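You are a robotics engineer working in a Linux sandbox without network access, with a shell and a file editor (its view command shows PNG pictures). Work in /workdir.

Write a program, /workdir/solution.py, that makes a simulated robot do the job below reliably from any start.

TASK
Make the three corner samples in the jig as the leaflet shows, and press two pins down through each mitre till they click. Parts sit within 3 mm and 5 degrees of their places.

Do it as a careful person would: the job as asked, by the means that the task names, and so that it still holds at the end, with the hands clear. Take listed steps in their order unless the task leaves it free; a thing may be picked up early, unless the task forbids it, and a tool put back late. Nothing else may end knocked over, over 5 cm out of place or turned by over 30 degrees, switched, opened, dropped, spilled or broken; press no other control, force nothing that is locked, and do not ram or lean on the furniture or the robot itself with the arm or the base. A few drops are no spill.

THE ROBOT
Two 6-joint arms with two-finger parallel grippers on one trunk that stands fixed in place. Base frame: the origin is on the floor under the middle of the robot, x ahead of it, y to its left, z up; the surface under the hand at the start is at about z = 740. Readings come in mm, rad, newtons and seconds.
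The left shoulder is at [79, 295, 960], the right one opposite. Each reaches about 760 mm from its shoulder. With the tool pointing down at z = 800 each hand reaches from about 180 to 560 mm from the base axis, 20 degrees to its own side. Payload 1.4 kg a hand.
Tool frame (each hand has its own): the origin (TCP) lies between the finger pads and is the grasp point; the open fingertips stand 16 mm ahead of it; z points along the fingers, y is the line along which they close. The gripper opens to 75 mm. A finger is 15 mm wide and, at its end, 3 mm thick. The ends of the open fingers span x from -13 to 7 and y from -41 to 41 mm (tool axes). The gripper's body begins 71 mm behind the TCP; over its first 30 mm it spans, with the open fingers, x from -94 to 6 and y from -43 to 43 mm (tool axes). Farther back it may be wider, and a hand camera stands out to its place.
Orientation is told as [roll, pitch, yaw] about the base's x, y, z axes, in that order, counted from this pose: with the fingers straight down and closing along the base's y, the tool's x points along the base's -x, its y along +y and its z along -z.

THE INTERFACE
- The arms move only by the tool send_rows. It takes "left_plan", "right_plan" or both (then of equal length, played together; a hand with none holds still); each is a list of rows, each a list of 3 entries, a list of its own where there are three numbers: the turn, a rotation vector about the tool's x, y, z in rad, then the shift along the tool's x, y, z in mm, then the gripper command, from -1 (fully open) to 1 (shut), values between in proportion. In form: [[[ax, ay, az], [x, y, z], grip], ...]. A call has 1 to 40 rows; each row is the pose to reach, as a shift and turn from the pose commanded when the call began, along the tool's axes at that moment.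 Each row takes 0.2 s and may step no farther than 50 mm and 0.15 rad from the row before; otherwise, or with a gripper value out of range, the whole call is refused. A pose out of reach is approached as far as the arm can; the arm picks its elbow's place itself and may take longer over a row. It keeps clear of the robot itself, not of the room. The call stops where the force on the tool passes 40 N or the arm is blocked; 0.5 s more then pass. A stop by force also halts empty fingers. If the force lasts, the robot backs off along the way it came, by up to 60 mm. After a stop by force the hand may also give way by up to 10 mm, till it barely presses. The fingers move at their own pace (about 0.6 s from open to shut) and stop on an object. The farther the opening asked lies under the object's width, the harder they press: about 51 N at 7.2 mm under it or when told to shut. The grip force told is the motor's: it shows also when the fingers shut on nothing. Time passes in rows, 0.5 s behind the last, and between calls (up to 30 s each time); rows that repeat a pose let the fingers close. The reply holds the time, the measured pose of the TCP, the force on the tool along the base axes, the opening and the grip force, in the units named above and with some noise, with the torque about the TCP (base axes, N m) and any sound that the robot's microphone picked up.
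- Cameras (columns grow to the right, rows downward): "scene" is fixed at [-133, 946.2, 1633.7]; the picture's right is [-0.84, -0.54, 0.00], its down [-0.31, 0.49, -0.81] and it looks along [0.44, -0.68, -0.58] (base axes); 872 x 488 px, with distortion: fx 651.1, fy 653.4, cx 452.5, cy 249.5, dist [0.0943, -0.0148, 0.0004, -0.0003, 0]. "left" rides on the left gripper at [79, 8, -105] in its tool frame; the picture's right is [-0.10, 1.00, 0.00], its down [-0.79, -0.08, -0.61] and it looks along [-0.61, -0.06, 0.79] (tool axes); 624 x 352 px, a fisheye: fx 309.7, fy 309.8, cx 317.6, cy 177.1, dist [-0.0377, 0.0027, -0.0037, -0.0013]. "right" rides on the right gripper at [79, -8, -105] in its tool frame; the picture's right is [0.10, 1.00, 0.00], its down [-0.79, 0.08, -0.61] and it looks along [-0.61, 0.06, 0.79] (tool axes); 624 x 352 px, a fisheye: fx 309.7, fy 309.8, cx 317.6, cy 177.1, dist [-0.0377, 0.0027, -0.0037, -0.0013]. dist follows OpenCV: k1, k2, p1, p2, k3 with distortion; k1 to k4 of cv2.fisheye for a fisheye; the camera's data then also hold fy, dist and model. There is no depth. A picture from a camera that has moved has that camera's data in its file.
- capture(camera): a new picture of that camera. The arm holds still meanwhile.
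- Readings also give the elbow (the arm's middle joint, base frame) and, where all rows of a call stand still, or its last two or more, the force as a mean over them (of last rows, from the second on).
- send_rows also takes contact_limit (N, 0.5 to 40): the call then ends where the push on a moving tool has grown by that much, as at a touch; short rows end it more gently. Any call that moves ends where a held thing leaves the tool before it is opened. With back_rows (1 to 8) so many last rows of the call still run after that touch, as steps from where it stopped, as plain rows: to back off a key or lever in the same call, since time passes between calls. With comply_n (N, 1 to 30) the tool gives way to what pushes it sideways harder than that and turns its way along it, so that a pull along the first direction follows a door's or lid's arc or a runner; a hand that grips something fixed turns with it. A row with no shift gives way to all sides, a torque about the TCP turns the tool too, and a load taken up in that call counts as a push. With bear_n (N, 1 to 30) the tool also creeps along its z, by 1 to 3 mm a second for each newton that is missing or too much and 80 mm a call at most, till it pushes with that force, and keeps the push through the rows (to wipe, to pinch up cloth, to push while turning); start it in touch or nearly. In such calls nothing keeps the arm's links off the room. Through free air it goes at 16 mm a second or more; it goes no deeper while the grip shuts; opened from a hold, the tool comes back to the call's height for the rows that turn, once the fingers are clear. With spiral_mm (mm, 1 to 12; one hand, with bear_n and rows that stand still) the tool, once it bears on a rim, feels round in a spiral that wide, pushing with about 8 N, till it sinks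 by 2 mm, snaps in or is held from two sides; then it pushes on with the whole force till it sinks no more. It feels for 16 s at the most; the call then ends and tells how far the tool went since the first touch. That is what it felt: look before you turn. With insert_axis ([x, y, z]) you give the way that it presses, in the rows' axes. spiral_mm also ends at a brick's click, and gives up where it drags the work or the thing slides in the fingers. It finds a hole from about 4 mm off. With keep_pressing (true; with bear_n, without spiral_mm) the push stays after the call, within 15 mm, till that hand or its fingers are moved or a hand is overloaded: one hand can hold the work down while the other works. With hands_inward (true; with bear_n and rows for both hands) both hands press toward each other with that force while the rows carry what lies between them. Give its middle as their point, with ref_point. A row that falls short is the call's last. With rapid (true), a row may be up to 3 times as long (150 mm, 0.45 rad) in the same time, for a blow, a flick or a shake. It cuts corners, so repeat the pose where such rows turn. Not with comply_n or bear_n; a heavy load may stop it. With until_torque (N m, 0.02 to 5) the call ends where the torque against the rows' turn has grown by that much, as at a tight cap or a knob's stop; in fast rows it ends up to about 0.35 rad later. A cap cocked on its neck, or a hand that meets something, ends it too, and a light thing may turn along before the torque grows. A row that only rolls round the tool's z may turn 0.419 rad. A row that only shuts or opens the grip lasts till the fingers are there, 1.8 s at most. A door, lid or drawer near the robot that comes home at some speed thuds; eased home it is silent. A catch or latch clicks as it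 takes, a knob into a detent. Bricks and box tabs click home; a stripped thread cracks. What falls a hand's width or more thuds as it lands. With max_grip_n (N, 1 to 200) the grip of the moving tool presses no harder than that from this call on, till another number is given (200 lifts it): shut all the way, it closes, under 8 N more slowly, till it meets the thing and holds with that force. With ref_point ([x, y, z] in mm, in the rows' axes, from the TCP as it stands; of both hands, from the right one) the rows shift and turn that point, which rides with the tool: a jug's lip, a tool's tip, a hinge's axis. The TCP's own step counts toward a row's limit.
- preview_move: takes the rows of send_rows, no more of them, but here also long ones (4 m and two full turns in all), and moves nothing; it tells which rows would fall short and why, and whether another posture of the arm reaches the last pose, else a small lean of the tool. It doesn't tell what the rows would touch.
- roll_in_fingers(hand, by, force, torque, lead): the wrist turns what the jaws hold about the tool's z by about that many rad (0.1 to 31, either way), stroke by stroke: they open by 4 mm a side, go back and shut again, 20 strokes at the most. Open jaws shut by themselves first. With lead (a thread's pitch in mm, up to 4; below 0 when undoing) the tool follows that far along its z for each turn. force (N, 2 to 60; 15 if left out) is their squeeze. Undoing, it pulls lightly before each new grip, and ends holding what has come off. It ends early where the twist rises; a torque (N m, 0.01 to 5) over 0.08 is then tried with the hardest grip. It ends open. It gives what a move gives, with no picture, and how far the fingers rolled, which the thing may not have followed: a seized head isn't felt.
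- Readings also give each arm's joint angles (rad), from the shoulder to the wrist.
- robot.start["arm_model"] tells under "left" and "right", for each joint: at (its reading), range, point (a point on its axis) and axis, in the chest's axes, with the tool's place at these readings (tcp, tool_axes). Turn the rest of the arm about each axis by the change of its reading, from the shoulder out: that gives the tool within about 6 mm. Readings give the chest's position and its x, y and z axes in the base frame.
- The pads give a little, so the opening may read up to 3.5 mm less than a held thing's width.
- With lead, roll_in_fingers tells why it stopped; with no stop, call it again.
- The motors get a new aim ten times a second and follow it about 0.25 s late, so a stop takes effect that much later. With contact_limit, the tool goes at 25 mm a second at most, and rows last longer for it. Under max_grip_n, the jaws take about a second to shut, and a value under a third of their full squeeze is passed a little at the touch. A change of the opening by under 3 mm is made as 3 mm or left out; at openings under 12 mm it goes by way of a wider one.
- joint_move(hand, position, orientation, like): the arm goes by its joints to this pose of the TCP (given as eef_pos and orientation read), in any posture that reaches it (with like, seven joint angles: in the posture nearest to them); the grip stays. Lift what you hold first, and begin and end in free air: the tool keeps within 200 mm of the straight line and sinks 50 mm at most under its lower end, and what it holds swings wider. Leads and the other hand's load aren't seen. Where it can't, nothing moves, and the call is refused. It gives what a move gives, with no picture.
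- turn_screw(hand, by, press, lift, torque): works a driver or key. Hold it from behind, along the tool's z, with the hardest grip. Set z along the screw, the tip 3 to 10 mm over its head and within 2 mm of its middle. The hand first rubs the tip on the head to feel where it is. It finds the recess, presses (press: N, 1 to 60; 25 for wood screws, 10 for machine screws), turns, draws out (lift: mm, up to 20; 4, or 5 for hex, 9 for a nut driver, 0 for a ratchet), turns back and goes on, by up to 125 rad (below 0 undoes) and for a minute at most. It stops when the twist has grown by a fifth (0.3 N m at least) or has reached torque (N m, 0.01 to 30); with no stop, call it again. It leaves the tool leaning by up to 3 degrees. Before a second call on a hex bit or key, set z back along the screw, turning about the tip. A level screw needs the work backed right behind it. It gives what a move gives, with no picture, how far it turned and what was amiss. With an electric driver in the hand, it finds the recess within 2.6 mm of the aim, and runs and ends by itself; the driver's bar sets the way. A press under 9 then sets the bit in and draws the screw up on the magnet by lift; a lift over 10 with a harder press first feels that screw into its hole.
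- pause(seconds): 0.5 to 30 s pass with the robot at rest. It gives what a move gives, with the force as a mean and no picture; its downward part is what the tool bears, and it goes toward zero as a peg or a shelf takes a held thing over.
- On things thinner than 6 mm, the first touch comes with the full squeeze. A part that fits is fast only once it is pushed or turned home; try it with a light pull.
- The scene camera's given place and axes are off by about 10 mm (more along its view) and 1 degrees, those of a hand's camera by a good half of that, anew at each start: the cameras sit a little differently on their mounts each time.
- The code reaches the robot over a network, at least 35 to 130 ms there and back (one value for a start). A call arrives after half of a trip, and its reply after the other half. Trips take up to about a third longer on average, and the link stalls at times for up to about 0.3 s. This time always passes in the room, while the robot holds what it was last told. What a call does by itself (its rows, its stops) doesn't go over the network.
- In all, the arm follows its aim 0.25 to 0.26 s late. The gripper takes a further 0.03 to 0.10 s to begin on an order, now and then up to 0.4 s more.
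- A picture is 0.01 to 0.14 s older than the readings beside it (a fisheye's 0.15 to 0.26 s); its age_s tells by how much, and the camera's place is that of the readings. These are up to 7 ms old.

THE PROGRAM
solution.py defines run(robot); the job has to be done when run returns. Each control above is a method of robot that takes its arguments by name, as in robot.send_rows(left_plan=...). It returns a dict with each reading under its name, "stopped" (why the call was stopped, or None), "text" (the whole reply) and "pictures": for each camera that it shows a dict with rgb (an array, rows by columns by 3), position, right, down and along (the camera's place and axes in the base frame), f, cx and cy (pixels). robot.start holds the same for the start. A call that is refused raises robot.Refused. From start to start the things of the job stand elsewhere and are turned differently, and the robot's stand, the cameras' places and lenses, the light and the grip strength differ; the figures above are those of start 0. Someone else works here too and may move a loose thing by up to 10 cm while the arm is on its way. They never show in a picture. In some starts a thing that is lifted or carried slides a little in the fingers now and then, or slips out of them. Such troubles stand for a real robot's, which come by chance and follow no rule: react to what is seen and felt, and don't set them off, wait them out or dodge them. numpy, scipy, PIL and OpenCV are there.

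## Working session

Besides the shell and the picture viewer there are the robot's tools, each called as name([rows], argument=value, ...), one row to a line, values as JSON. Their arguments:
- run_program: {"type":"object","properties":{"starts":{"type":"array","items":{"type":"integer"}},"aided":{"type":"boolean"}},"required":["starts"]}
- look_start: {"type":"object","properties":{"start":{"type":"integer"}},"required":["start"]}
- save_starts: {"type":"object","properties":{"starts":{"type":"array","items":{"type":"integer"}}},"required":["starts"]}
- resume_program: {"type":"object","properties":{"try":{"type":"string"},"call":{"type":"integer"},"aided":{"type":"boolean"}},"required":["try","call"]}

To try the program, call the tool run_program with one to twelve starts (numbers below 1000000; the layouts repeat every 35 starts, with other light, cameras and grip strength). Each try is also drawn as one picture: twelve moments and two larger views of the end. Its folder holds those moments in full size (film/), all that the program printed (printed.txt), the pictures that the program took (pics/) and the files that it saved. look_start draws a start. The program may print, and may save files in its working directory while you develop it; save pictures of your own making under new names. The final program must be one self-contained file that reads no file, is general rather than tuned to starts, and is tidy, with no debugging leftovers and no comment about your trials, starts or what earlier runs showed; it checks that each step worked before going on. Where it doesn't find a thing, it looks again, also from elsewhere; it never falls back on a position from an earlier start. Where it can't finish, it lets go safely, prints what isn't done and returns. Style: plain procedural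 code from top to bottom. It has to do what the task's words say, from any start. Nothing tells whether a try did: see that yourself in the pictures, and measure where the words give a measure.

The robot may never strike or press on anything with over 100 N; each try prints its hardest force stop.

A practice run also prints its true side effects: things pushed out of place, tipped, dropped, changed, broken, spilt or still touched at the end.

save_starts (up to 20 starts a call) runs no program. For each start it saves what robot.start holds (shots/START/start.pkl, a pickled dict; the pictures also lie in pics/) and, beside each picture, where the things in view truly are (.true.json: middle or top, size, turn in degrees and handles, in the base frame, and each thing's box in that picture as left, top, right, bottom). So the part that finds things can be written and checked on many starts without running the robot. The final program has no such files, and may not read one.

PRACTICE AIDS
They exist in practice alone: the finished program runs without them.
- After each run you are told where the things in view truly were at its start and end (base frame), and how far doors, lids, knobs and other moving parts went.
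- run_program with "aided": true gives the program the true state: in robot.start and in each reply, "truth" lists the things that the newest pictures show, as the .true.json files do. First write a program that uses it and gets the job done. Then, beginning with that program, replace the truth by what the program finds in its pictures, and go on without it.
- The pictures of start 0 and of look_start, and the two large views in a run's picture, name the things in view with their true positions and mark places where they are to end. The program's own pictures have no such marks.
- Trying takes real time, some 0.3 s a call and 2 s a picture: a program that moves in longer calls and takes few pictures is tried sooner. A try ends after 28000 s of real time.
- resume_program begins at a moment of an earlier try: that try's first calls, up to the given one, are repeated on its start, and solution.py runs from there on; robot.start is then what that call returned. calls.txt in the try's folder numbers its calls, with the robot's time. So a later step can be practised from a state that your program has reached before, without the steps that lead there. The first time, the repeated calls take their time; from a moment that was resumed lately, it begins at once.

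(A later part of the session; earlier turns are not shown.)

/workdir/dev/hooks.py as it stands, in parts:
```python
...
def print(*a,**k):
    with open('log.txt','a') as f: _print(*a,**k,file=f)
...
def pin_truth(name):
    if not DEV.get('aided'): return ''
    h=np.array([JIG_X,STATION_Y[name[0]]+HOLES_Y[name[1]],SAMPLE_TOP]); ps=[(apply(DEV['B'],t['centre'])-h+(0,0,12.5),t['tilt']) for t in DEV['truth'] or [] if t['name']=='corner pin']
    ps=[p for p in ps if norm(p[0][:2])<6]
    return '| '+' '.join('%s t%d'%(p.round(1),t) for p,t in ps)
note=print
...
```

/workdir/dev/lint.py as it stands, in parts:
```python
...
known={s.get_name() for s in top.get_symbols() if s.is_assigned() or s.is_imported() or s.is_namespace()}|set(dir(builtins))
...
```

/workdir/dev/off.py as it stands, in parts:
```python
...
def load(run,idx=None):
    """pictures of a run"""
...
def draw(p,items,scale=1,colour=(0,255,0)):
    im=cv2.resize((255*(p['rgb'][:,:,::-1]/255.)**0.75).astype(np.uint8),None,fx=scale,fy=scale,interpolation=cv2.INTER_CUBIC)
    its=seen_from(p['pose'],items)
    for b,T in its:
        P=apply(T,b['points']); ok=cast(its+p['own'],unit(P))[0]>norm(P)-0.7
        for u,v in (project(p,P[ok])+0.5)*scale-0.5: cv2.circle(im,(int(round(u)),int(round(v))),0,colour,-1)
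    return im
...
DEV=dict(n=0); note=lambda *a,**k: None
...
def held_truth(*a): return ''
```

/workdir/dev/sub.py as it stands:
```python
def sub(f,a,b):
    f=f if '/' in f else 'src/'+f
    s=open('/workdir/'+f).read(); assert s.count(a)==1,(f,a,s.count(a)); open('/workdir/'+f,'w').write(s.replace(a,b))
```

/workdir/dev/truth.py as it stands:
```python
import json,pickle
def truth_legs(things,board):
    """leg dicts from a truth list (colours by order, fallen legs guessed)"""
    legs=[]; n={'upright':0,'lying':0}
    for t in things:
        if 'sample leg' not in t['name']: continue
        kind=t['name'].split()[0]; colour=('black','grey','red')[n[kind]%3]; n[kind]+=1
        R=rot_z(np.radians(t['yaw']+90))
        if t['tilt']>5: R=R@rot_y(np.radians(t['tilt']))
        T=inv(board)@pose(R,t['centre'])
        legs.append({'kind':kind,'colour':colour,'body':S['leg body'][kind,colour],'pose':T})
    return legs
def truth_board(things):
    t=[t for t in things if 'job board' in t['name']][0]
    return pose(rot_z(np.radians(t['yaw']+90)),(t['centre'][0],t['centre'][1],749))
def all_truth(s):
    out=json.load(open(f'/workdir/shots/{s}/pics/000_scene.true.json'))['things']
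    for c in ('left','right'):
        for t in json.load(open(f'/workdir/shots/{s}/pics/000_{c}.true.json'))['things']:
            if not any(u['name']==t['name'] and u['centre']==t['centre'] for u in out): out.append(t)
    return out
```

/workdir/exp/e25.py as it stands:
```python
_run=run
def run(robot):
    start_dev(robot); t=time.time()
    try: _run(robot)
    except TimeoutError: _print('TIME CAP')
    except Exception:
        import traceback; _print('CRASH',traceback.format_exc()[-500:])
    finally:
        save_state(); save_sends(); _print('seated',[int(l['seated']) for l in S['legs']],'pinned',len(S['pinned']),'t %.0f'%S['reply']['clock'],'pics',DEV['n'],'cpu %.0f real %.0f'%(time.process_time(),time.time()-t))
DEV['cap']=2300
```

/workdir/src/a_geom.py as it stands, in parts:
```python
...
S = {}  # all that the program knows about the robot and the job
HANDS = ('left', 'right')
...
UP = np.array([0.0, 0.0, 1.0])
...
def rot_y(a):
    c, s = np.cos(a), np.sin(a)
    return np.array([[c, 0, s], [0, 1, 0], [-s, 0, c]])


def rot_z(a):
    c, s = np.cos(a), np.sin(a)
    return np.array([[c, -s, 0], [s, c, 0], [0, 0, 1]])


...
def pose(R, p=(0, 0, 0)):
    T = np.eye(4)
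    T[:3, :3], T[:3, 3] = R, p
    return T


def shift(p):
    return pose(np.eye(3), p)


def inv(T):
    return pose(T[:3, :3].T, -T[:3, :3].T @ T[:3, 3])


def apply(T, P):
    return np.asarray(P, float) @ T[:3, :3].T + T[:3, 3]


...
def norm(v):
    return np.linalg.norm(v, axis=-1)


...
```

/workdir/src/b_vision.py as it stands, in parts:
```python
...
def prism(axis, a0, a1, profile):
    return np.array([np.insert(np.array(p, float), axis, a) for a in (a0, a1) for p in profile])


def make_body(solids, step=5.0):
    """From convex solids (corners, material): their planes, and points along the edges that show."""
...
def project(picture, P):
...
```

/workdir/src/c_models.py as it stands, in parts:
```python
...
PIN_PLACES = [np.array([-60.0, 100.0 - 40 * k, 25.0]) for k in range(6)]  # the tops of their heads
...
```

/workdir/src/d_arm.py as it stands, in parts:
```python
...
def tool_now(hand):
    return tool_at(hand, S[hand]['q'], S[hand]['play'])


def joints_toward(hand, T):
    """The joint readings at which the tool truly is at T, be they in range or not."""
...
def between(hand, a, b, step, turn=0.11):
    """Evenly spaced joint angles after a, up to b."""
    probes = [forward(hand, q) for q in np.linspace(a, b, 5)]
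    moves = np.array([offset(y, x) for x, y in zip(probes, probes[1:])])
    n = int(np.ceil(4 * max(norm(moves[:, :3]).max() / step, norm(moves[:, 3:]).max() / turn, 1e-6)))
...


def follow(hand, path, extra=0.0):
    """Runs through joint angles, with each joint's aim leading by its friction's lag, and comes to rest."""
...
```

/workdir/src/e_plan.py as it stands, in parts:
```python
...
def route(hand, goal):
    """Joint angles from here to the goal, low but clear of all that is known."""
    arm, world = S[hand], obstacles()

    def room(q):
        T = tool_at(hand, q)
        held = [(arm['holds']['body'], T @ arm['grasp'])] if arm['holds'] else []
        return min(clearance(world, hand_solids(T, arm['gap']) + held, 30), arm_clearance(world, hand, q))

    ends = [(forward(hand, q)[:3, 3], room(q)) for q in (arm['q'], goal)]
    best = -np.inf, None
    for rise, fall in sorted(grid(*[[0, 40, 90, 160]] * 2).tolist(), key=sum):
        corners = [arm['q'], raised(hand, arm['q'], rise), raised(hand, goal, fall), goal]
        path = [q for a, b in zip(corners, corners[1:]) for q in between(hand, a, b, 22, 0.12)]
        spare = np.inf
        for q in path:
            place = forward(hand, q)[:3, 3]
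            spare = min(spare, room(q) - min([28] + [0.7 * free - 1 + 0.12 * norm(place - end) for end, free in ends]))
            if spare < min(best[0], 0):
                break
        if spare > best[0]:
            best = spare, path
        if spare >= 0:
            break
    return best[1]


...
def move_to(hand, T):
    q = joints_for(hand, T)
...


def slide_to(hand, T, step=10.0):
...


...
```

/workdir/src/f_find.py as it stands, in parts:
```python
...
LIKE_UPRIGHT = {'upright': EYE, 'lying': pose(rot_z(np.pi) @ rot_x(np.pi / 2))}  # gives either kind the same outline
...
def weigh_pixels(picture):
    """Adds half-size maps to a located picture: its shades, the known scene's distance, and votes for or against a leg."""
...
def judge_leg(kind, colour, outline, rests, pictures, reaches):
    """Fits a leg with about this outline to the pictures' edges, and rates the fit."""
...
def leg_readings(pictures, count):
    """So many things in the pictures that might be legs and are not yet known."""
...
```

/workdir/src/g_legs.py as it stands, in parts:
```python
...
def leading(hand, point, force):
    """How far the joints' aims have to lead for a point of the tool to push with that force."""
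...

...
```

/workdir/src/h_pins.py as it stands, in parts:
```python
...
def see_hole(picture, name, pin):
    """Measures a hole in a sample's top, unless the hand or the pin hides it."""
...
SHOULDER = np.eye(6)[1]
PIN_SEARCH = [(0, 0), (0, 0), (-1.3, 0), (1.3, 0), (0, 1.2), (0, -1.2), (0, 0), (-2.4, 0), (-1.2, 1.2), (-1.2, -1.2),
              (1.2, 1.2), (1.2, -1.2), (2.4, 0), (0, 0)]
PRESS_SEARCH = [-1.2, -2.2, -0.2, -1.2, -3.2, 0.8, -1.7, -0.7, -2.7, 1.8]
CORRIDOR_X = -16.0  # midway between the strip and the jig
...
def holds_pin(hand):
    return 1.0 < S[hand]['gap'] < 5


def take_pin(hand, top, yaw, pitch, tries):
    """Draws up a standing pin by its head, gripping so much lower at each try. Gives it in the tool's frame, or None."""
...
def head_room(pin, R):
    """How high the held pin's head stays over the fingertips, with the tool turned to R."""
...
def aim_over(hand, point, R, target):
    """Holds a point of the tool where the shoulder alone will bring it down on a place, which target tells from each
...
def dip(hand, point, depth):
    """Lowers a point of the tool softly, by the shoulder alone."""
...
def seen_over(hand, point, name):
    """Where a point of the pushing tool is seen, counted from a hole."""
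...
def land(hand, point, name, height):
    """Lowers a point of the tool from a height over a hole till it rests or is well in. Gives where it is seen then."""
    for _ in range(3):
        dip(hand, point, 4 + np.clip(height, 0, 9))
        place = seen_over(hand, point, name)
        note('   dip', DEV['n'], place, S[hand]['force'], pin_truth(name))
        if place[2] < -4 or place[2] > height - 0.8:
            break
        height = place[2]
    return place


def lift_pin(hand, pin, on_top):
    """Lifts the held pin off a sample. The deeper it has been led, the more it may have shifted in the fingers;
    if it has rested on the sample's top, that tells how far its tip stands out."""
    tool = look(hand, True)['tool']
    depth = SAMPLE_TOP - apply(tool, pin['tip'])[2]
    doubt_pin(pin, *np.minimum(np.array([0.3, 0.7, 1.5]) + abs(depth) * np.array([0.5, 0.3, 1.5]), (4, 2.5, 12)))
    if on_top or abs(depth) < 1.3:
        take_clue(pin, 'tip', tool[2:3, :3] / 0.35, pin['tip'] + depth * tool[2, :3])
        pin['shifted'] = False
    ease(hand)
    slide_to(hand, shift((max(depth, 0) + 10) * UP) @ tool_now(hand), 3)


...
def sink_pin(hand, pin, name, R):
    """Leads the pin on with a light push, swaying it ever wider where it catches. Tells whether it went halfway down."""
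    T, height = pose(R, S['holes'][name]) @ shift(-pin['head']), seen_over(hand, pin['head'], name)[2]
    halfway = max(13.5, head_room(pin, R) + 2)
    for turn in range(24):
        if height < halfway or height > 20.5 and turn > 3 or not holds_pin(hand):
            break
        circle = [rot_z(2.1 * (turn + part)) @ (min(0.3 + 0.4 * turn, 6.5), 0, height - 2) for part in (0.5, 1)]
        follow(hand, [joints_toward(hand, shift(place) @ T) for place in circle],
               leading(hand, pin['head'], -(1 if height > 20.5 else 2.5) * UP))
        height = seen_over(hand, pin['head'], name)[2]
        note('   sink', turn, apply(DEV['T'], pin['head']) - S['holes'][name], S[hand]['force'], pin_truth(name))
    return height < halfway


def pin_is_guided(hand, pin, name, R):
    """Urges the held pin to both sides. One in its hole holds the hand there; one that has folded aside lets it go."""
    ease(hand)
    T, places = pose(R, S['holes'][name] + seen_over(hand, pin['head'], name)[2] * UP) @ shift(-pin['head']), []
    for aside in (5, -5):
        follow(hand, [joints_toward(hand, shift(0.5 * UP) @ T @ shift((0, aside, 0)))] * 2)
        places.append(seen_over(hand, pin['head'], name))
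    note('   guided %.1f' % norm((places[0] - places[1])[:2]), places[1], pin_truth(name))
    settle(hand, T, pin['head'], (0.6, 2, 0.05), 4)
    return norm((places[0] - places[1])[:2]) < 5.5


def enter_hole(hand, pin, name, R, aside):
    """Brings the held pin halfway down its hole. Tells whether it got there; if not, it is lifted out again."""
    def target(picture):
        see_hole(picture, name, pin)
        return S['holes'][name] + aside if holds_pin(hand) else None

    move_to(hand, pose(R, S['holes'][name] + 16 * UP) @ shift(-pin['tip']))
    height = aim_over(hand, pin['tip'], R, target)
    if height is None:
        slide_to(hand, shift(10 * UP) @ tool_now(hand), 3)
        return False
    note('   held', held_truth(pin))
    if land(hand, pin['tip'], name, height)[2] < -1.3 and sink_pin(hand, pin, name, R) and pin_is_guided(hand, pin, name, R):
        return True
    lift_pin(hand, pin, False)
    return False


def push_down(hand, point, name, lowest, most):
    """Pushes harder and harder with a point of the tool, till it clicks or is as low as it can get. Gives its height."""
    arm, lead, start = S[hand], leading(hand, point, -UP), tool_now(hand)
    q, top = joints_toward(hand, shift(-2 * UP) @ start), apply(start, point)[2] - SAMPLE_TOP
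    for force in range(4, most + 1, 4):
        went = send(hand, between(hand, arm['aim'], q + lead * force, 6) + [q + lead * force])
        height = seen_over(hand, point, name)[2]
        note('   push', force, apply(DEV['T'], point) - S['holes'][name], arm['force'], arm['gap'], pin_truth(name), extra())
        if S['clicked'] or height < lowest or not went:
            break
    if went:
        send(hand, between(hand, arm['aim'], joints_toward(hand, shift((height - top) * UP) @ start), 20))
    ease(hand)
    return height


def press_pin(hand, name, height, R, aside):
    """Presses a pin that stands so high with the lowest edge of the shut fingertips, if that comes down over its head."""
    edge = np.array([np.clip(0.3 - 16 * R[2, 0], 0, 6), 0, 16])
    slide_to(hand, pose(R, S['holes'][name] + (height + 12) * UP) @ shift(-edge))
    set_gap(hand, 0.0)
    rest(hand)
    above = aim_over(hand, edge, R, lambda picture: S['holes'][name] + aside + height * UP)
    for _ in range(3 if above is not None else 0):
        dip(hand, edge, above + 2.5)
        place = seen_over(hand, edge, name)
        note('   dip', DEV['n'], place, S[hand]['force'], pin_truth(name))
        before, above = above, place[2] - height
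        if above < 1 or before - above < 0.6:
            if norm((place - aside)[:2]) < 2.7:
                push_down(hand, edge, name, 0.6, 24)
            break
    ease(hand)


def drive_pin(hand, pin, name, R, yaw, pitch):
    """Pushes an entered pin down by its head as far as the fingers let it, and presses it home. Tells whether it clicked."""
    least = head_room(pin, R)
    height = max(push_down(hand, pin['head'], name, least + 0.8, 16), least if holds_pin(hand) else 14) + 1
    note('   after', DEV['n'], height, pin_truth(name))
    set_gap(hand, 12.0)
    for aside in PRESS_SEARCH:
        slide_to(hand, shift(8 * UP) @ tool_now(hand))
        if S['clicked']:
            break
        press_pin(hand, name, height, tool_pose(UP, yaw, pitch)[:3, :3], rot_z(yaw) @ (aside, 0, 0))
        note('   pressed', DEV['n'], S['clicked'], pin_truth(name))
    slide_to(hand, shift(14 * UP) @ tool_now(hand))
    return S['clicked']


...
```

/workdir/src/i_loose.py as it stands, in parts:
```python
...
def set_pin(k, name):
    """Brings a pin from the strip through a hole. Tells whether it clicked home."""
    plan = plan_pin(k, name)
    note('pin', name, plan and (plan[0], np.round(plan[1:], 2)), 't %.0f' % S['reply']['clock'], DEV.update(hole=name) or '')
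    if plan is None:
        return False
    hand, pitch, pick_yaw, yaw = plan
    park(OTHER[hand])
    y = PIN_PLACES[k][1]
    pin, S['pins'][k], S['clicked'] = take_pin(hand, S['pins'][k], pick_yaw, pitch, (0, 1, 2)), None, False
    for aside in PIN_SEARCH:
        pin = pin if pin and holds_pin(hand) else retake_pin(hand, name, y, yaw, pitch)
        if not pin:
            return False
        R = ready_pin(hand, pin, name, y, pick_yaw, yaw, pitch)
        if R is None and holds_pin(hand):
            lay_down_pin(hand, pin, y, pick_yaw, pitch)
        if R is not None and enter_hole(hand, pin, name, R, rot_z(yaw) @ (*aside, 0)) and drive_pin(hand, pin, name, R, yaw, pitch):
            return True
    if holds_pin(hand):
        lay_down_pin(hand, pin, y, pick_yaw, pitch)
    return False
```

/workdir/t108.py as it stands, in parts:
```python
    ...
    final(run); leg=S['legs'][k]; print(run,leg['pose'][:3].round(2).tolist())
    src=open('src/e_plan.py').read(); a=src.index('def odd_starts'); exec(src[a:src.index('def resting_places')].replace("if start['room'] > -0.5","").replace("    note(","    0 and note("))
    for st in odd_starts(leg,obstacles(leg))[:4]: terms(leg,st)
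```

View /workdir/tmp/o.png

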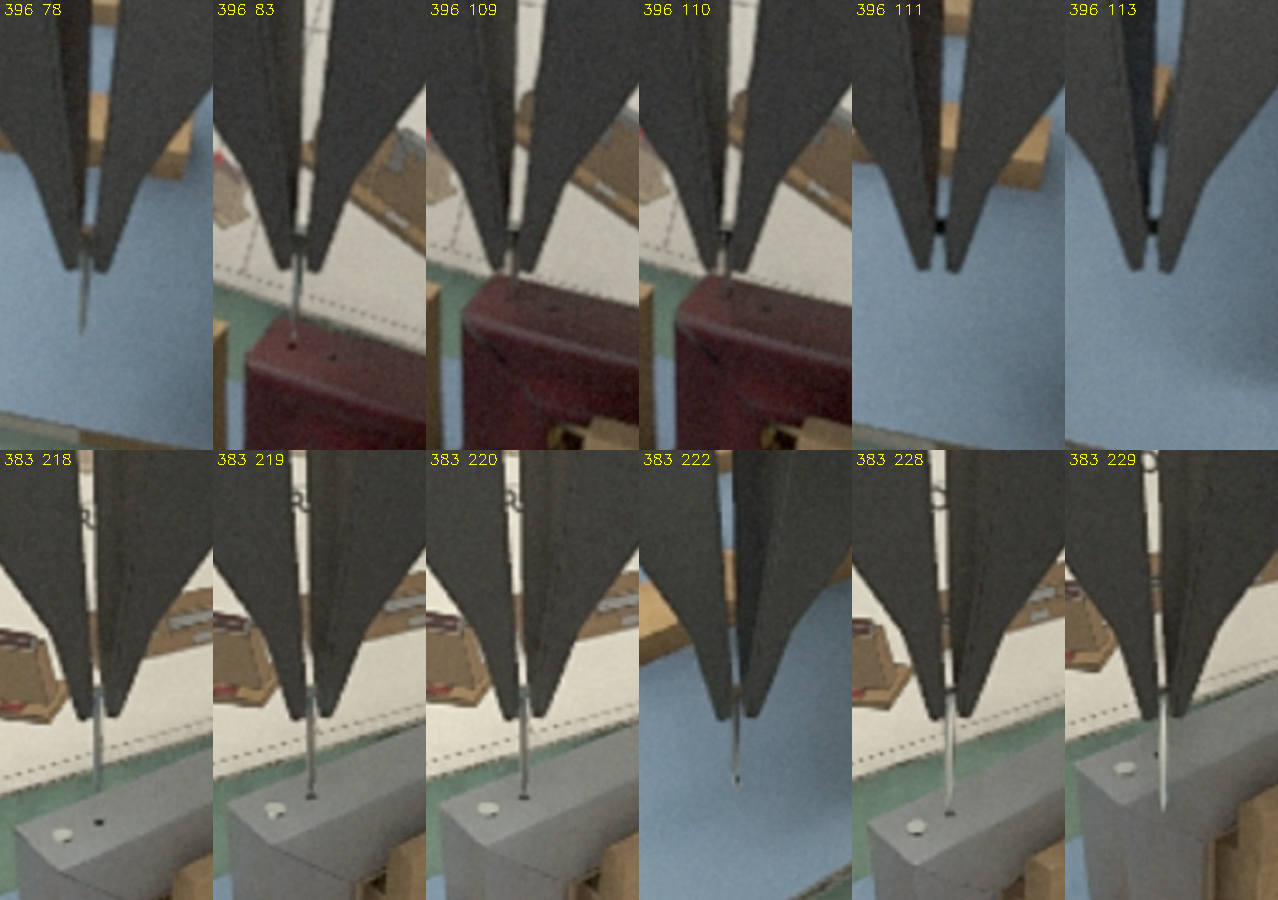

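```bash
cd /workdir && cat > t128.py <<'E'
import re,glob,sys,numpy as np
def arr(s): return np.array([float(x) for x in s.split()])
for f in sorted(glob.glob('runs/%s_*/log.txt'%sys.argv[1])):
    row=[]
    for n,t in enumerate(open(f).read().split('\npin ')[1:]):
        out=[]; room=0; last=''
        for l in t.split('\n'):
            if 'ready' in l: room=float(re.search(r'room ([\d.]+)',l).group(1))
            if 'after' in l: break
            if ' sink' in l or ' push' in l:
                b=re.findall(r'\[(.*?)\]',l)
                if len(b)>2:
                    s='%.0f/%.0f'%(arr(b[0])[2],arr(b[2])[2])
                    if 'sink' in l: last=s
                    else: out.append(s)
        if out: row.append('r%.0f %s: '%(room,last)+' '.join(out))
    if row: print(f[-11:-8],' | '.join(row))
E
python t128.py 046
```

```text
353 r5 11/11: 10/10 9/8 6/6 | r5 10/10: 9/10 8/9 6/6 | r7 12/12: 10/10 9/9 7/7 | r5 12/12: 10/10 9/9 6/6 | r7 12/13: 10/10 8/9 8/8 | r8 10/10: 10/10 9/9 9/8 8/8
357 r8 11/10: 10/10 9/9 9/9 | r7 10/10: 10/10 9/9 7/7 | r6 12/12: 10/10 9/9 7/7 | r7 12/12: 10/10 10/10 7/7 | r6 13/13: 11/11 9/9 8/8 7/7 | r7 13/13: 12/12 11/11 9/9 7/8
366 r8 10/10: 10/10 9/9 8/8 | r6 12/12: 11/11 9/9 8/8 6/6 | r6 10/14: 7/10 | r6 13/13: 10/10 9/9 8/8 6/7 | r6 9/9: 9/9 9/9 6/6 | r6 13/16: 13/16 7/11
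383 r7 11/11: 11/10 9/9 7/7 | r7 11/10: 10/10 9/9 8/7 | r6 12/12: 10/10 10/9 6/7 | r7 11/11: 10/10 9/9 8/8 7/7 | r8 11/11: 10/10 10/10 8/8 8/8
385 r6 13/13: 10/10 9/9 7/7 | r7 12/13: 9/10 8/9 8/9 8/9 | r6 10/11: 10/10 8/9 6/6 | r6 12/12: 10/11 9/9 8/8 6/6 | r6 10/10: 10/10 9/10 8/8 6/7 | r5 12/14: 12/14 12/14 11/13 6/8
389 r6 10/10: 9/10 8/9 6/6 | r6 12/12: 10/10 9/9 8/8 6/7 | r6 12/12: 10/10 9/9 8/8 8/8 | r7 13/13: 9/10 9/9 7/8 | r6 12/13: 10/10 9/10 7/7 | r6 13/13: 11/12 9/10 9/9 6/7
390 r6 11/11: 10/10 8/9 6/6 | r5 12/12: 10/10 10/9 8/8 6/6 | r6 12/12: 11/11 9/9 8/8 6/6 | r6 13/13: 10/10 9/9 8/8 6/6 | r5 13/13: 11/11 10/10 9/9 5/6 | r5 13/13: 13/13 10/10 9/9 5/6
393 r7 10/10: 10/10 8/9 7/7 | r5 9/11: 8/10 8/9 7/8 5/6 | r5 13/13: 12/12 9/9 5/5 | r6 10/11: 10/10 8/9 6/7 | r6 12/13: 10/10 9/9 8/8 6/6 | r6 10/11: 9/9 8/8 8/8 6/7
396 r5 13/13: 10/10 9/9 8/8 6/6
398 r7 13/12: 11/11 9/9 8/8 8/8 | r6 8/10: 8/10 7/9 7/8 | r7 13/17: 13/16 12/16 12/16 11/15 | r6 11/11: 10/10 8/9 7/8 | r6 12/13: 12/12 9/9 7/7 7/7 | r7 12/12: 11/11 9/9 8/8 8/8
```

```bash
cd /workdir && sed -n 76,105p src/c_models.py; grep -n "def prism" -A14 src/*.py | head -40; cat dev/sub.py build.py
```

```text
def finger_body(side):
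    # Each section: z, the near and the far edge's x, the pad's y at those edges, and the back's y.
    sections = [(16, 6.5, -5.9, 0, 0, 2.8), (-10.7, 6.4, -28.5, 0, 0.7, 7.6), (-40.7, 6.5, -56.3, 1.4, 2.8, 20),
                (-53, 6.8, -80, 2, 3.6, 23.2)]
    rings = [np.array([(near, a, z), (near, back, z), (far, b, z), (far, b + 0.7 * (back - a), z)]) * [1, side, 1]
             for z, near, far, a, b, back in sections]
    return dict(make_body([(np.vstack(pair), 'hand') for pair in zip(rings, rings[1:])], step=2.5), **{'outline only': True})


def build_models():
    S['board body'], S['jig body'] = board_body(), jig_body()
    S['leg body'] = {(kind, colour): leg_body(kind, colour) for kind in ('upright', 'lying') for colour in LEG_COLOURS}
    S['finger body'] = {side: finger_body(side) for side in (1, -1)}
    S['root body'] = {side: make_body([(box(-94, 9, 2 * side, 25 * side, -75, -53.01), 'hand')], 8) for side in (1, -1)}
    S['palm body'] = make_body([(box(-96, 14, -50, 50, -100, -66), 'hand')], 8)
    S['pin body'] = make_body([(box(-2, 2, -2, 2, -PIN_LENGTH, 0), 'hand')])
    S['housing body'] = make_body([(box(*sides), 'hand') for sides in (
        (-99, 14, -52, 52, -104, -53), (-81, -7, -37, 37, -205, -104), (14, 65, -16, 16, -122, -94),
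        (61, 105, -26, 26, -134, -88))], 12)
    S['shelf body'] = make_body([(box(-200, 150, -420, 420, 600, 905), 'hand')], 12)
    S['room body'] = make_body([(box(-215, 700, -900, 900, -60, -9), 'green'), (box(-215, 0, 495, 680, -9, 25), 'hand')], 12)
    S['leaflet body'] = make_body([(prism(1, -212, 212, [(-2, -9), (190, -9), (190, 256), (126, 256)]), 'hand')], 12)
    S['unseen body'] = make_body([(box(-215, 260, -470, 520, -9, 100), 'green')])
    S['grasps'] = {kind: leg_grasps(kind) for kind in LEG_AXES}


def hand_items(T, gap):
    """The fingers, their roots and the palm of a tool at T."""
    return [(S[part][side], T @ shift((0, side * gap / 2, 0))) for part in ('finger body', 'root body')
            for side in (1, -1)] + [(S['palm body'], T)]
src/b_vision.py:17:def prism(axis, a0, a1, profile):
src/b_vision.py-18-    return np.array([np.insert(np.array(p, float), axis, a) for a in (a0, a1) for p in profile])
src/b_vision.py-19-
src/b_vision.py-20-
src/b_vision.py-21-def make_body(solids, step=5.0):
src/b_vision.py-22-    """From convex solids (corners, material): their planes, and points along the edges that show."""
src/b_vision.py-23-    planes, points, directions, materials = [], [], [], []
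src/b_vision.py-24-    for corners, material in solids:
src/b_vision.py-25-        faces = []
src/b_vision.py-26-        for face in ConvexHull(corners).equations:
src/b_vision.py-27-            if not any(np.abs(face - known).max() < 1e-3 for known in faces):
src/b_vision.py-28-                faces.append(face)
src/b_vision.py-29-        faces = np.array(faces)
src/b_vision.py-30-        planes.append(faces)
src/b_vision.py-31-        on = np.abs(corners @ faces[:, :3].T + faces[:, 3]) < 2e-3
def sub(f,a,b):
    f=f if '/' in f else 'src/'+f
    s=open('/workdir/'+f).read(); assert s.count(a)==1,(f,a,s.count(a)); open('/workdir/'+f,'w').write(s.replace(a,b))
import sys,glob
# build.py [experiment.py]  -> solution.py
parts=sorted(glob.glob('/workdir/src/*.py')); s=''.join(open(f).read() for f in parts)
if len(sys.argv)>1:
    s="import os\nos.environ['OMP_NUM_THREADS']=os.environ['OPENBLAS_NUM_THREADS']='1'\n"+s+'\n'+open('/workdir/dev/hooks.py').read()+'\n'+open(sys.argv[1]).read()
else:
    s=''.join(l for l in s.splitlines(True) if not l.lstrip().startswith('note('))
open('/workdir/solution.py','w').write(s); compile(s,'solution.py','exec')
```

```bash
cd /workdir && cat > tmp/ed.py <<'E'
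import sys; sys.path.insert(0,'/workdir/dev')
from sub import sub
sub('c_models.py',"""    S['housing body'] =""","""    S['pin fan body'] = make_body([(prism(1, -1, 1, [(-24, 10), (27, 10), (25, 24), (14, 35), (0, 38), (-17, 31)]), 'hand')], 3)
    S['housing body'] =""")
sub('e_plan.py','''    """Joint angles from here to the goal, low but clear of all that is known."""''','''    """Joint angles from here to the goal, low but clear of all that is known. A held pin may point any way."""''')
sub('e_plan.py',"""if arm['holds'] else []
        return min(clearance""","""if arm['holds'] else [(S['pin fan body'], T)] * holds_pin(hand)
        return min(clearance""")
sub('h_pins.py',"""    return 1.0 < S[hand]['gap'] < 5""","""    return bool(1.0 < S[hand]['gap'] < 5)""")
sub('h_pins.py',"""PIN_SEARCH = [(0, 0), (0, 0), (-1.3, 0), (1.3, 0), (0, 1.2), (0, -1.2), (0, 0), (-2.4, 0), (-1.2, 1.2), (-1.2, -1.2),
              (1.2, 1.2), (1.2, -1.2), (2.4, 0), (0, 0)]
""","""PIN_SEARCH = [(0, 0), (0, 0), (-0.6, 0), (0.9, 0), (0, 1), (0, -1), (0, 0), (-1.6, 0), (-0.9, 1), (-0.9, -1), (1, 1), (1, -1),
              (1.8, 0), (0, 0), (0, 0), (0, 0)]
""")
sub('h_pins.py',"""    slide_to(hand, shift((max(depth, 0) + 10) * UP) @ tool_now(hand), 3)
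""","""    free = shift((max(depth, 0) + 12) * UP) @ tool_now(hand)
    for pull in (0, 4, 8, 12):
        if tool_now(hand)[2, 3] < free[2, 3] - 4:
            follow(hand, between(hand, S[hand]['q'], joints_toward(hand, free), 3), leading(hand, pin['head'], pull * UP))
            note('   lift', pull, (tool_now(hand) - free)[:3, 3]) if pull else None
""")
sub('h_pins.py',"""    \"\"\"Leads the pin on with a light push, swaying it ever wider where it catches. Tells whether it went halfway down.\"\"\"""",
"""    \"\"\"Leads the pin on lightly. Where it catches, it is swayed ever wider and pushed ever harder by turns.
    Tells whether it went halfway down.\"\"\"""")
sub('h_pins.py',"""        circle = [rot_z(2.1 * (turn + part)) @ (min(0.3 + 0.4 * turn, 6.5), 0, height - 2) for part in (0.5, 1)]
        follow(hand, [joints_toward(hand, shift(place) @ T) for place in circle],
               leading(hand, pin['head'], -(1 if height > 20.5 else 2.5) * UP))
""","""        radius, force = min(0.3 + 0.4 * turn, 6.5), 1 if height > 20.5 else 2.5
        if turn % 2 and turn > 2 and height < 19:
            radius, force = 0, min(3.5 + 0.6 * turn, 12)
        circle = [rot_z(1.9 * (turn + part)) @ (radius, 0, height - 2) for part in (0.5, 1)]
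        follow(hand, [joints_toward(hand, shift(place) @ T) for place in circle], leading(hand, pin['head'], -force * UP))
""")
sub('h_pins.py',"""    T, places = pose(R, S['holes'][name] + seen_over(hand, pin['head'], name)[2] * UP) @ shift(-pin['head']), []
""","""    height = max(seen_over(hand, pin['head'], name)[2], head_room(pin, R) + 3)
    T, places = pose(R, S['holes'][name] + height * UP) @ shift(-pin['head']), []
""")
sub('h_pins.py',"""    return norm((places[0] - places[1])[:2]) < 5.5
""","""    return norm((places[0] - places[1])[:2]) < 5.5 and norm((places[0] + places[1])[:2] / 2) < 3.5
""")
s=open('/workdir/src/h_pins.py').read()
a=s.index('def enter_hole'); b=s.index('def push_down'); c=s.index('def press_pin')
push=s[b:c]
enter='''def enter_hole(hand, pin, name, R, aside):
    """Brings the held pin down its hole as far as the fingers let it, and gives its head's height then.
    If it doesn't get there, it is lifted out again, and the next aim allows for how it has drifted."""
    def target(picture):
        see_hole(picture, name, pin)
        return S['holes'][name] + aside - S['drift'] if holds_pin(hand) else None

    move_to(hand, pose(R, S['holes'][name] + 16 * UP) @ shift(-pin['tip']))
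    height = aim_over(hand, pin['tip'], R, target)
    if height is None:
        slide_to(hand, shift(10 * UP) @ tool_now(hand), 3)
        return None
    note('   held', aside - S['drift'], held_truth(pin))
    first, last = land(hand, pin['tip'], name, height)
    if last[2] > -1.3:
        S['drift'] = np.clip(S['drift'] + 0.35 * (first - aside), -1.5, 1.5) * (1, 1, 0)
    elif sink_pin(hand, pin, name, R) and pin_is_guided(hand, pin, name, R):
        least = head_room(pin, R)
        height = push_down(hand, pin['head'], name, least + 0.8, 20)
        if height < max(least + 2.6, 9.3) or not holds_pin(hand):
            return max(height, least if holds_pin(hand) else 14)
    lift_pin(hand, pin, False)
    return None


'''
s=s[:a]+push+enter+s[c:]
open('/workdir/src/h_pins.py','w').write(s)
sub('h_pins.py','''till it rests or is well in. Gives where it is seen then."""
    for _ in range(3):
        dip(hand, point, 4 + np.clip(height, 0, 9))
        place = seen_over(hand, point, name)
        note('   dip', DEV['n'], place, S[hand]['force'], pin_truth(name))
        if place[2] < -4 or place[2] > height - 0.8:
            break
        height = place[2]
    return place
''','''till it rests or is well in.
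    Gives where it is seen after the first dip and after the last."""
    places = []
    for _ in range(3):
        dip(hand, point, 4 + np.clip(height, 0, 9))
        places.append(seen_over(hand, point, name))
        note('   dip', DEV['n'], places[-1], S[hand]['force'], pin_truth(name))
        before, height = height, places[-1][2]
        if height < -4 or height > before - 0.8:
            break
    return places[0], places[-1]
''')
sub('h_pins.py','''def drive_pin(hand, pin, name, R, yaw, pitch):
    """Pushes an entered pin down by its head as far as the fingers let it, and presses it home. Tells whether it clicked."""
    least = head_room(pin, R)
    height = max(push_down(hand, pin['head'], name, least + 0.8, 16), least if holds_pin(hand) else 14) + 1
''','''def drive_pin(hand, name, height, yaw, pitch):
    """Lets go of a pin that stands so high in its hole, and presses it home. Tells whether it clicked."""
''')
sub('i_loose.py',"""        if R is not None and enter_hole(hand, pin, name, R, rot_z(yaw) @ (*aside, 0)) and drive_pin(hand, pin, name, R, yaw, pitch):
            return True
""","""        height = None if R is None else enter_hole(hand, pin, name, R, rot_z(yaw) @ (*aside, 0))
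        if height is not None and drive_pin(hand, name, height + 1, yaw, pitch):
            return True
""")
sub('i_loose.py',"""    y = PIN_PLACES[k][1]
    pin, S['pins'][k], S['clicked'] = take_pin(hand, S['pins'][k], pick_yaw, pitch, (0, 1, 2)), None, False
""","""    y, S['drift'] = PIN_PLACES[k][1], rot_z(yaw) @ (0.45, 0, 0)
    pin, S['pins'][k], S['clicked'] = take_pin(hand, S['pins'][k], pick_yaw, pitch, (0, 1, 2)), None, False
""")
E
python tmp/ed.py && python build.py exp/e25.py && python dev/lint.py | head -20
cat > tmp/t364.py <<'E'
exec(open('/workdir/dev/off.py').read())
pics=load('046_start364',[71,72,73,74,75,76,77,78]); d=pics[-1]['d']
for l,(k,c,T) in zip(S['legs'],d['legs']): l['pose']=T
st=pickle.load(open('/workdir/runs/046_start364/S.pkl','rb')); S['leaflet']=st['leaflet']
for h in HANDS: S[h]=st[h]; S[h]['holds']=None
for use in (pics[2:6],pics[2:]):
  t=time.time(); rs=leg_readings(use,4)
  for r in rs:
    b=r['best']; print(b['kind'],'sc %.2f cov %.2f worth %.2f lead %.2f'%(b['score'],b['cover'],b['worth'],r['lead']),b['rests'],b['pose'][:3,3],b['pose'][2,:3],{k:round(float(v),1) for k,v in r['misfits'].items()},r['views'],'%.2f'%r['lying']['worth'])
  print(time.time()-t)
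E
python tmp/t364.py
```

```text
lying sc 0.21 cov 0.87 worth 0.74 lead 0.08 False [ -61.1  -376.93    7.59] [ 0.4  -0.    0.92] {'red': 3.3, 'grey': 0.0, 'black': 3.0} 3 0.74
upright sc 0.28 cov 0.21 worth 0.39 lead 0.01 True [-181.48 -374.52   -6.62] [ 1.   -0.04 -0.06] {'red': 0.2, 'grey': 2.6, 'black': 2.2} 4 0.38
upright sc 0.30 cov 0.07 worth 0.34 lead 0.04 False [ 246.95 -165.29   80.31] [-0.89 -0.42  0.17] {'red': 0.5, 'grey': 3.5, 'black': 3.9} 3 0.29
lying sc 0.13 cov 0.21 worth 0.33 lead 0.02 False [ -65.27 -383.24   36.98] [-0.05 -0.11  0.99] {'red': 3.1, 'grey': 0.0, 'black': 2.5} 4 0.33
24.44729256629944
lying sc 0.21 cov 0.88 worth 0.75 lead 0.03 False [ -61.23 -376.73    7.86] [ 0.43 -0.01  0.9 ] {'red': 3.4, 'grey': 0.0, 'black': 3.1} 4 0.75
lying sc 0.21 cov 0.87 worth 0.75 lead 0.07 False [ -61.45 -376.88    8.06] [ 0.42 -0.    0.91] {'red': 3.4, 'grey': 0.0, 'black': 3.1} 4 0.75
upright sc 0.35 cov 0.20 worth 0.45 lead 0.06 True [-179.89 -361.94   -9.11] [ 1.   -0.03 -0.  ] {'red': 0.3, 'grey': 2.5, 'black': 2.1} 4 0.38
26.08896255493164
```

```bash
cd /workdir && cat > tmp/t364.py <<'E'
exec(open('/workdir/dev/off.py').read())
pics=load('046_start364',[71,72,73,74,75,76,77,78]); d=pics[-1]['d']
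for l,(k,c,T) in zip(S['legs'],d['legs']): l['pose']=T
st=pickle.load(open('/workdir/runs/046_start364/S.pkl','rb')); S['leaflet']=st['leaflet']
for h in HANDS: S[h]=st[h]; S[h]['holds']=None
B=inv(truth_board(d['truth'])); c=apply(B,np.array([489,-308,762.])); print(c)
for p in pics: weigh_pixels(p)
best=None
for roll in (-48,48):
  for flip in (0,np.pi):
    T=pose(rot_y(np.radians(roll))@rot_z(flip),c)
    f=judge_leg('lying','grey',T@inv(LIKE_UPRIGHT['lying']),False,pics[2:],(10,5,3))
    print(roll,flip,'%.2f %.2f %.2f'%(f['score'],f['cover'],f['worth']),f['pose'][:3,3],f['pose'][2,:3])
    if best is None or f['worth']>best['worth']: best=f
ims=[draw(p,[(S['leg body']['lying','grey'],best['pose'])],2)[::-1,::-1] for p in pics[2:]]
out=[]
for p,im in zip(pics[2:],ims):
    u,v=project(p,apply(inv(p['pose']),c)); u,v=int((623-u)*2),int((351-v)*2); im=np.pad(im,((200,200),(200,200),(0,0))); out.append(im[max(v,0):max(v,0)+400,max(u,0):max(u,0)+400])
out=[o for o in out if o.shape==(400,400,3)]
cv2.imwrite('tmp/o.png',np.hstack(out[:4]))
E
python tmp/t364.py
```

```text
Traceback (most recent call last):
  File "/workdir/tmp/t364.py", line 6, in <module>
    B=inv(truth_board(d['truth'])); c=apply(B,np.array([489,-308,762.])); print(c)
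          ~~~~~~~~~~~^^^^^^^^^^^^
  File "<string>", line 14, in truth_board
IndexError: list index out of range
```

View /workdir/tmp/o.png

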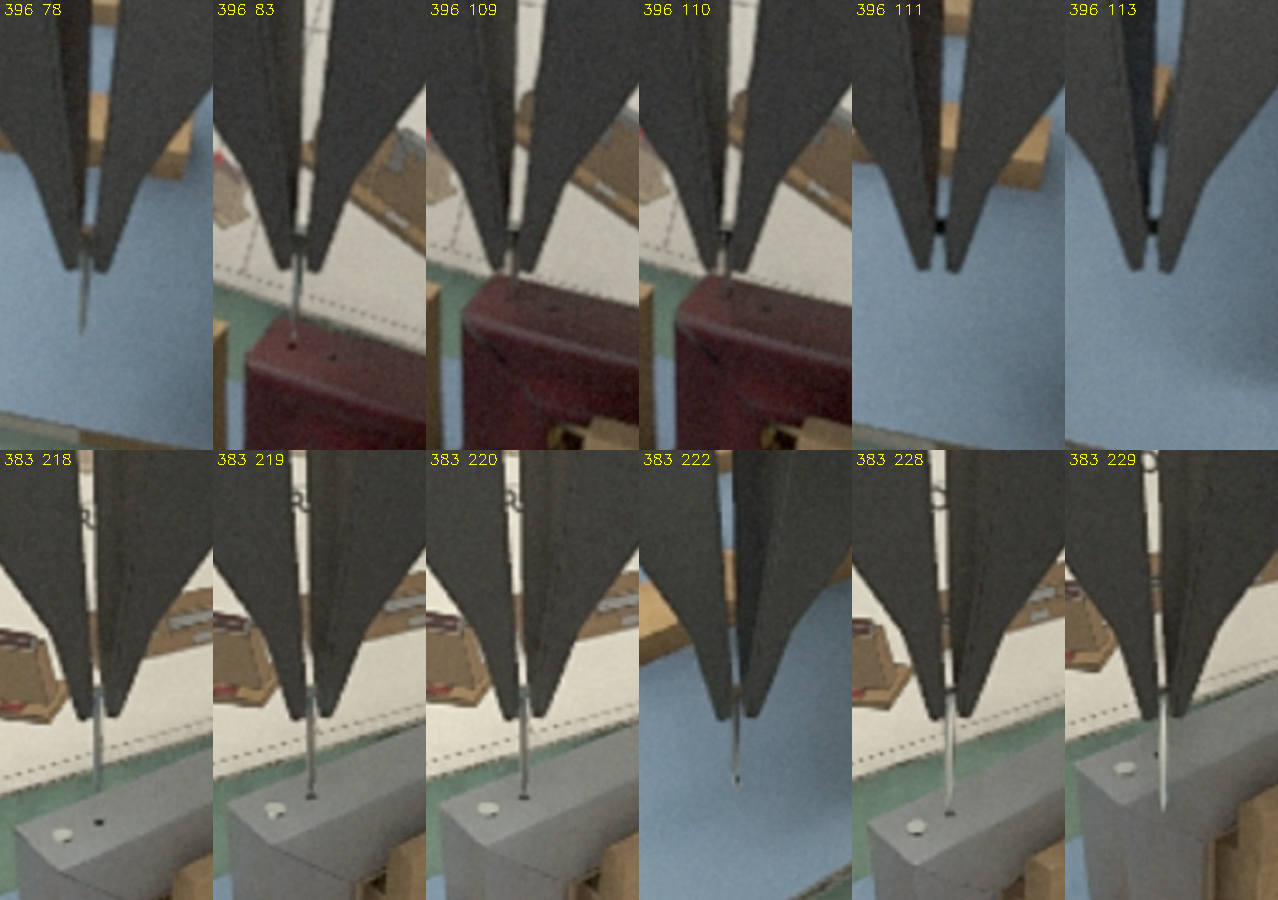

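```bash
cd /workdir && sed -i "s/^B=inv.*/c=np.array([-61.,-377,13])/" tmp/t364.py && python tmp/t364.py
```

```text
-48 0 0.09 0.57 0.37 [ -55.91 -375.52    6.26] [0.81 0.1  0.58]
-48 3.141592653589793 0.12 0.58 0.41 [ -56.5  -375.92    7.24] [-0.75 -0.11  0.65]
48 0 0.17 0.61 0.48 [ -62.16 -377.02   11.71] [-0.58 -0.04  0.81]
48 3.141592653589793 0.19 0.63 0.50 [ -62.29 -376.38   10.72] [ 0.6  -0.01  0.8 ]
```

View /workdir/tmp/o.png

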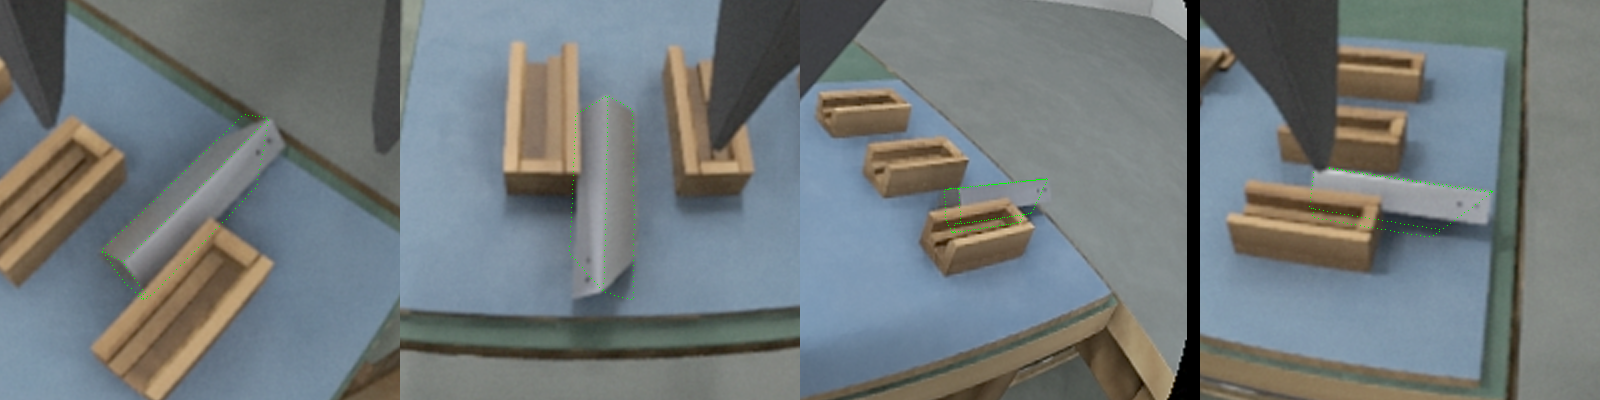

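```bash
cd /workdir && cat > tmp/t364b.py <<'E'
exec(open('/workdir/tmp/t364.py').read().split('best=None')[0])
out=[]
for kind in ('lying','upright'):
  T=pose(rot_y(np.radians(-48))@rot_z(np.pi),(-55,-377,13))@inv(LIKE_UPRIGHT['lying'])
  if kind=='upright': T=T@pose(rot_z(0))
  for reaches in ((3,),(5,3),(10,5,3)):
    f=judge_leg(kind,'grey',T,False,pics[2:],reaches)
    print(kind,reaches,'%.2f %.2f %.2f'%(f['score'],f['cover'],f['worth']),f['pose'][:3,3],f['pose'][2,:3])
T=pose(rot_y(np.radians(-48))@rot_z(np.pi),(-55,-377,13))
for p in pics[:6]:
    im=draw(p,[(S['leg body']['lying','grey'],T)],2.5)[::-1,::-1]
    u,v=project(p,apply(inv(p['pose']),c)); u,v=int((623-u)*2.5),int((351-v)*2.5); im=np.pad(im,((200,200),(200,200),(0,0))); out.append(im[max(v,0):max(v,0)+400,max(u,0):max(u,0)+400])
out=[o for o in out if o.shape==(400,400,3)]
cv2.imwrite('tmp/o.png',np.hstack(out[1:5]))
E
python tmp/t364b.py; sed -n '/^def refine/,$p' src/b_vision.py; sed -n '/^def edge/,/^def refine/p' src/b_vision.py | head -80
```

```text
lying (3,) 0.21 0.65 0.53 [ -55.33 -376.78   12.33] [-0.75 -0.    0.66]
lying (5, 3) 0.23 0.65 0.56 [ -55.4  -376.91   12.37] [-0.75 -0.    0.66]
lying (10, 5, 3) 0.24 0.65 0.56 [ -55.39 -376.9    12.38] [-0.75 -0.    0.66]
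upright (3,) 0.20 0.67 0.53 [ -56.05 -376.74   11.91] [ 0.73  0.68 -0.01]
upright (5, 3) 0.20 0.67 0.54 [ -56.12 -376.81   11.86] [ 0.72  0.69 -0.01]
upright (10, 5, 3) 0.21 0.66 0.54 [ -56.14 -376.82   11.87] [ 0.72  0.69 -0.01]
def refine(X, views, prior, reaches):
    """Moves the pose X till the model's edges lie on the pictures' edges.

    views(X) lists (picture, items in its camera's frame, the items that count); prior is the firmness of X as given.
    Gives the pose, the share of the expected edges that was found, how much was expected, and the firmness gained.
    """
    start = X
    for reach in reaches:
        found = [(v, k, find_edges(picture, items, k, reach))
                 for v, (picture, items, counted) in enumerate(views(X)) for k in counted]
        for sigma in np.geomspace(reach / 1.5, max(0.55, reach / 5), 4):
            now, varied = views(X), [views(X @ twist(x)) for x in np.eye(6) * 1e-4]
            gained, pull, share, due = np.zeros((6, 6)), np.zeros(6), 0.0, 1e-6
            for v, k, edges in found:
                picture = now[v][0]
                place, miss, weight = match_edges(picture, edges, now[v][1][k][1], sigma)
                moved = project(picture, np.array([apply(other[v][1][k][1], edges['points']) for other in varied]))
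                J = ((moved * edges['normal']).sum(2) - place) / 1e-4
                gained += (J * weight) @ J.T / sigma ** 2
                pull += (J * weight) @ miss / sigma ** 2
                share, due = share + weight.sum(), due + edges['worth'].sum()
            X = X @ twist(np.linalg.solve(gained + prior, pull - prior @ untwist(inv(start) @ X)))
    return {'pose': X, 'score': share / due, 'due': due, 'gained': gained}
```

View /workdir/tmp/o.png

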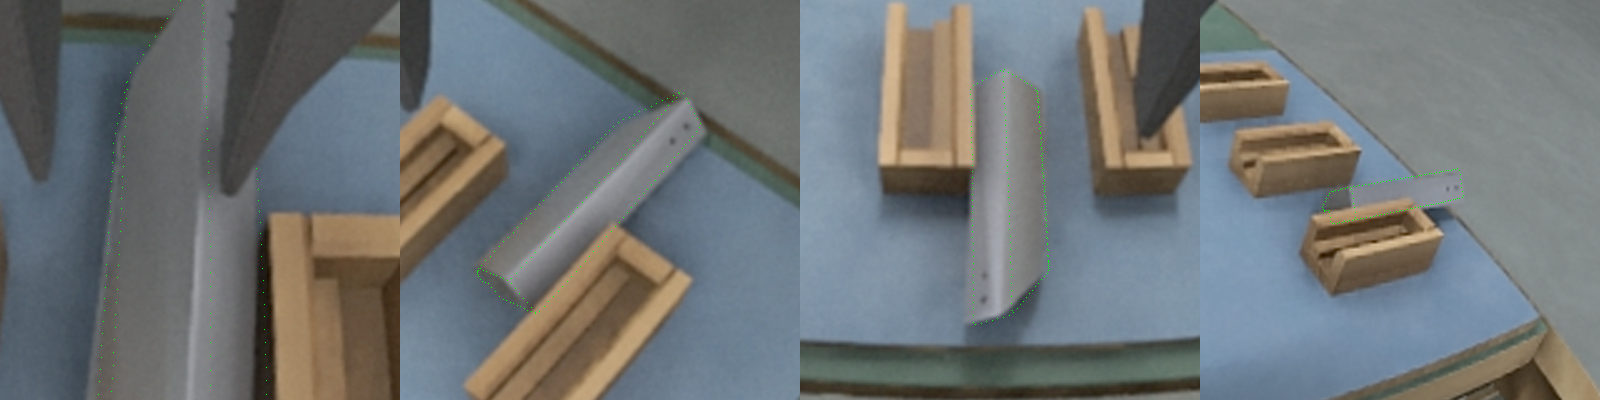

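```bash
cd /workdir && grep -l "leg_readings" t*.py | tr '\n' ' '; echo; cat $(grep -l "leg_readings" t*.py | sort -V | tail -n 1); ls runs | cut -c1-3 | uniq -c | tr '\n' ' '; df -h /workdir | tail -n 1
```

```text
t101.py t109.py t27.py t94.py 
exec(open('t103.py').read().split("if __name__")[0])
CASES=[('040_start255',range(43,47),None),('040_start255',range(98,102),(-184,-111,5)),('040_start259',range(69,73),(-52,-377,13)),('040_start246',range(3,16),(202,158,35)),('040_start257',range(39,43),(53,35,99)),('040_start259',range(52,56),(-68,-198,9)),('040_start246',range(59,63),(196,93,0))]
def case(i):
    run,idx,true=CASES[i]; L=pickle.load(open(f'runs/{run}/S.pkl','rb'))['leaflet']; pics=load(run,idx); state(run,idx[-1]); S['leaflet']=L
    if idx[0]==3:
        for l in S['legs']: l['pose']=None
    return pics,true
if __name__=='__main__':
  ims=[]
  for i in map(int,sys.argv[1:]):
    pics,true=case(i); n=len(missing_legs()); print(CASES[i],[(l['kind'],l['colour']) for l in missing_legs()] if n<6 else '')
    t=time.time(); rs=leg_readings(pics,n+3)
    for r in rs[:n+2]:
        b=r['best']
        if n<6 or norm(b['pose'][:3,3]-true)<60: print('  ',b['kind'],b['pose'][:3,3].round(),b['pose'][2,:3],'r%d s%.2f c%.2f w%.2f lead %.2f'%(b['rests'],b['score'],b['cover'],b['worth'],r['lead']),{k[0]:round(float(v),1) for k,v in r['misfits'].items()},r['views'],'other kind %.2f'%min(r[k]['worth'] for k in LEG_AXES))
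    print('   %.0fs'%(time.time()-t))
    b=min(rs,key=lambda r: norm(r['best']['pose'][:3,3]-true))['best'] if true else rs[0]['best']; row=[]
    for p in sorted(pics,key=lambda p: norm(p['pose'][:3,3]-b['pose'][:3,3])+1e3*(not in_frame(p,project(p,apply(inv(p['pose']),b['pose'][:3,3])))))[:4]:
        u,v=np.clip(project(p,apply(inv(p['pose']),b['pose'][:3,3])),0,(623,351)).astype(int)*2
        row.append(cv2.copyMakeBorder(draw(p,[(S['leg body'][b['kind'],'red'],b['pose'])],2),110,110,150,150,0)[v:v+220,u:u+300][::-1,::-1])
    ims.append(np.hstack(row))
  cv2.imwrite('tmp/o.png',np.vstack(ims))
      1 002       1 005       1 006       3 007       1 008       1 009       1 010       1 011       1 012       1 013       1 014       1 015       1 016       1 017       1 018       1 019       1 020      12 021       6 022       4 023       4 024       2 025       2 026       6 027       4 028       2 029       3 030       1 031       3 032      12 033       1 034      12 035       5 036       9 037      12 038      10 039      12 040      10 041      10 042      12 043      12 044       8 045      12 046 /dev/vda        252G   33G   49G  41% /
```

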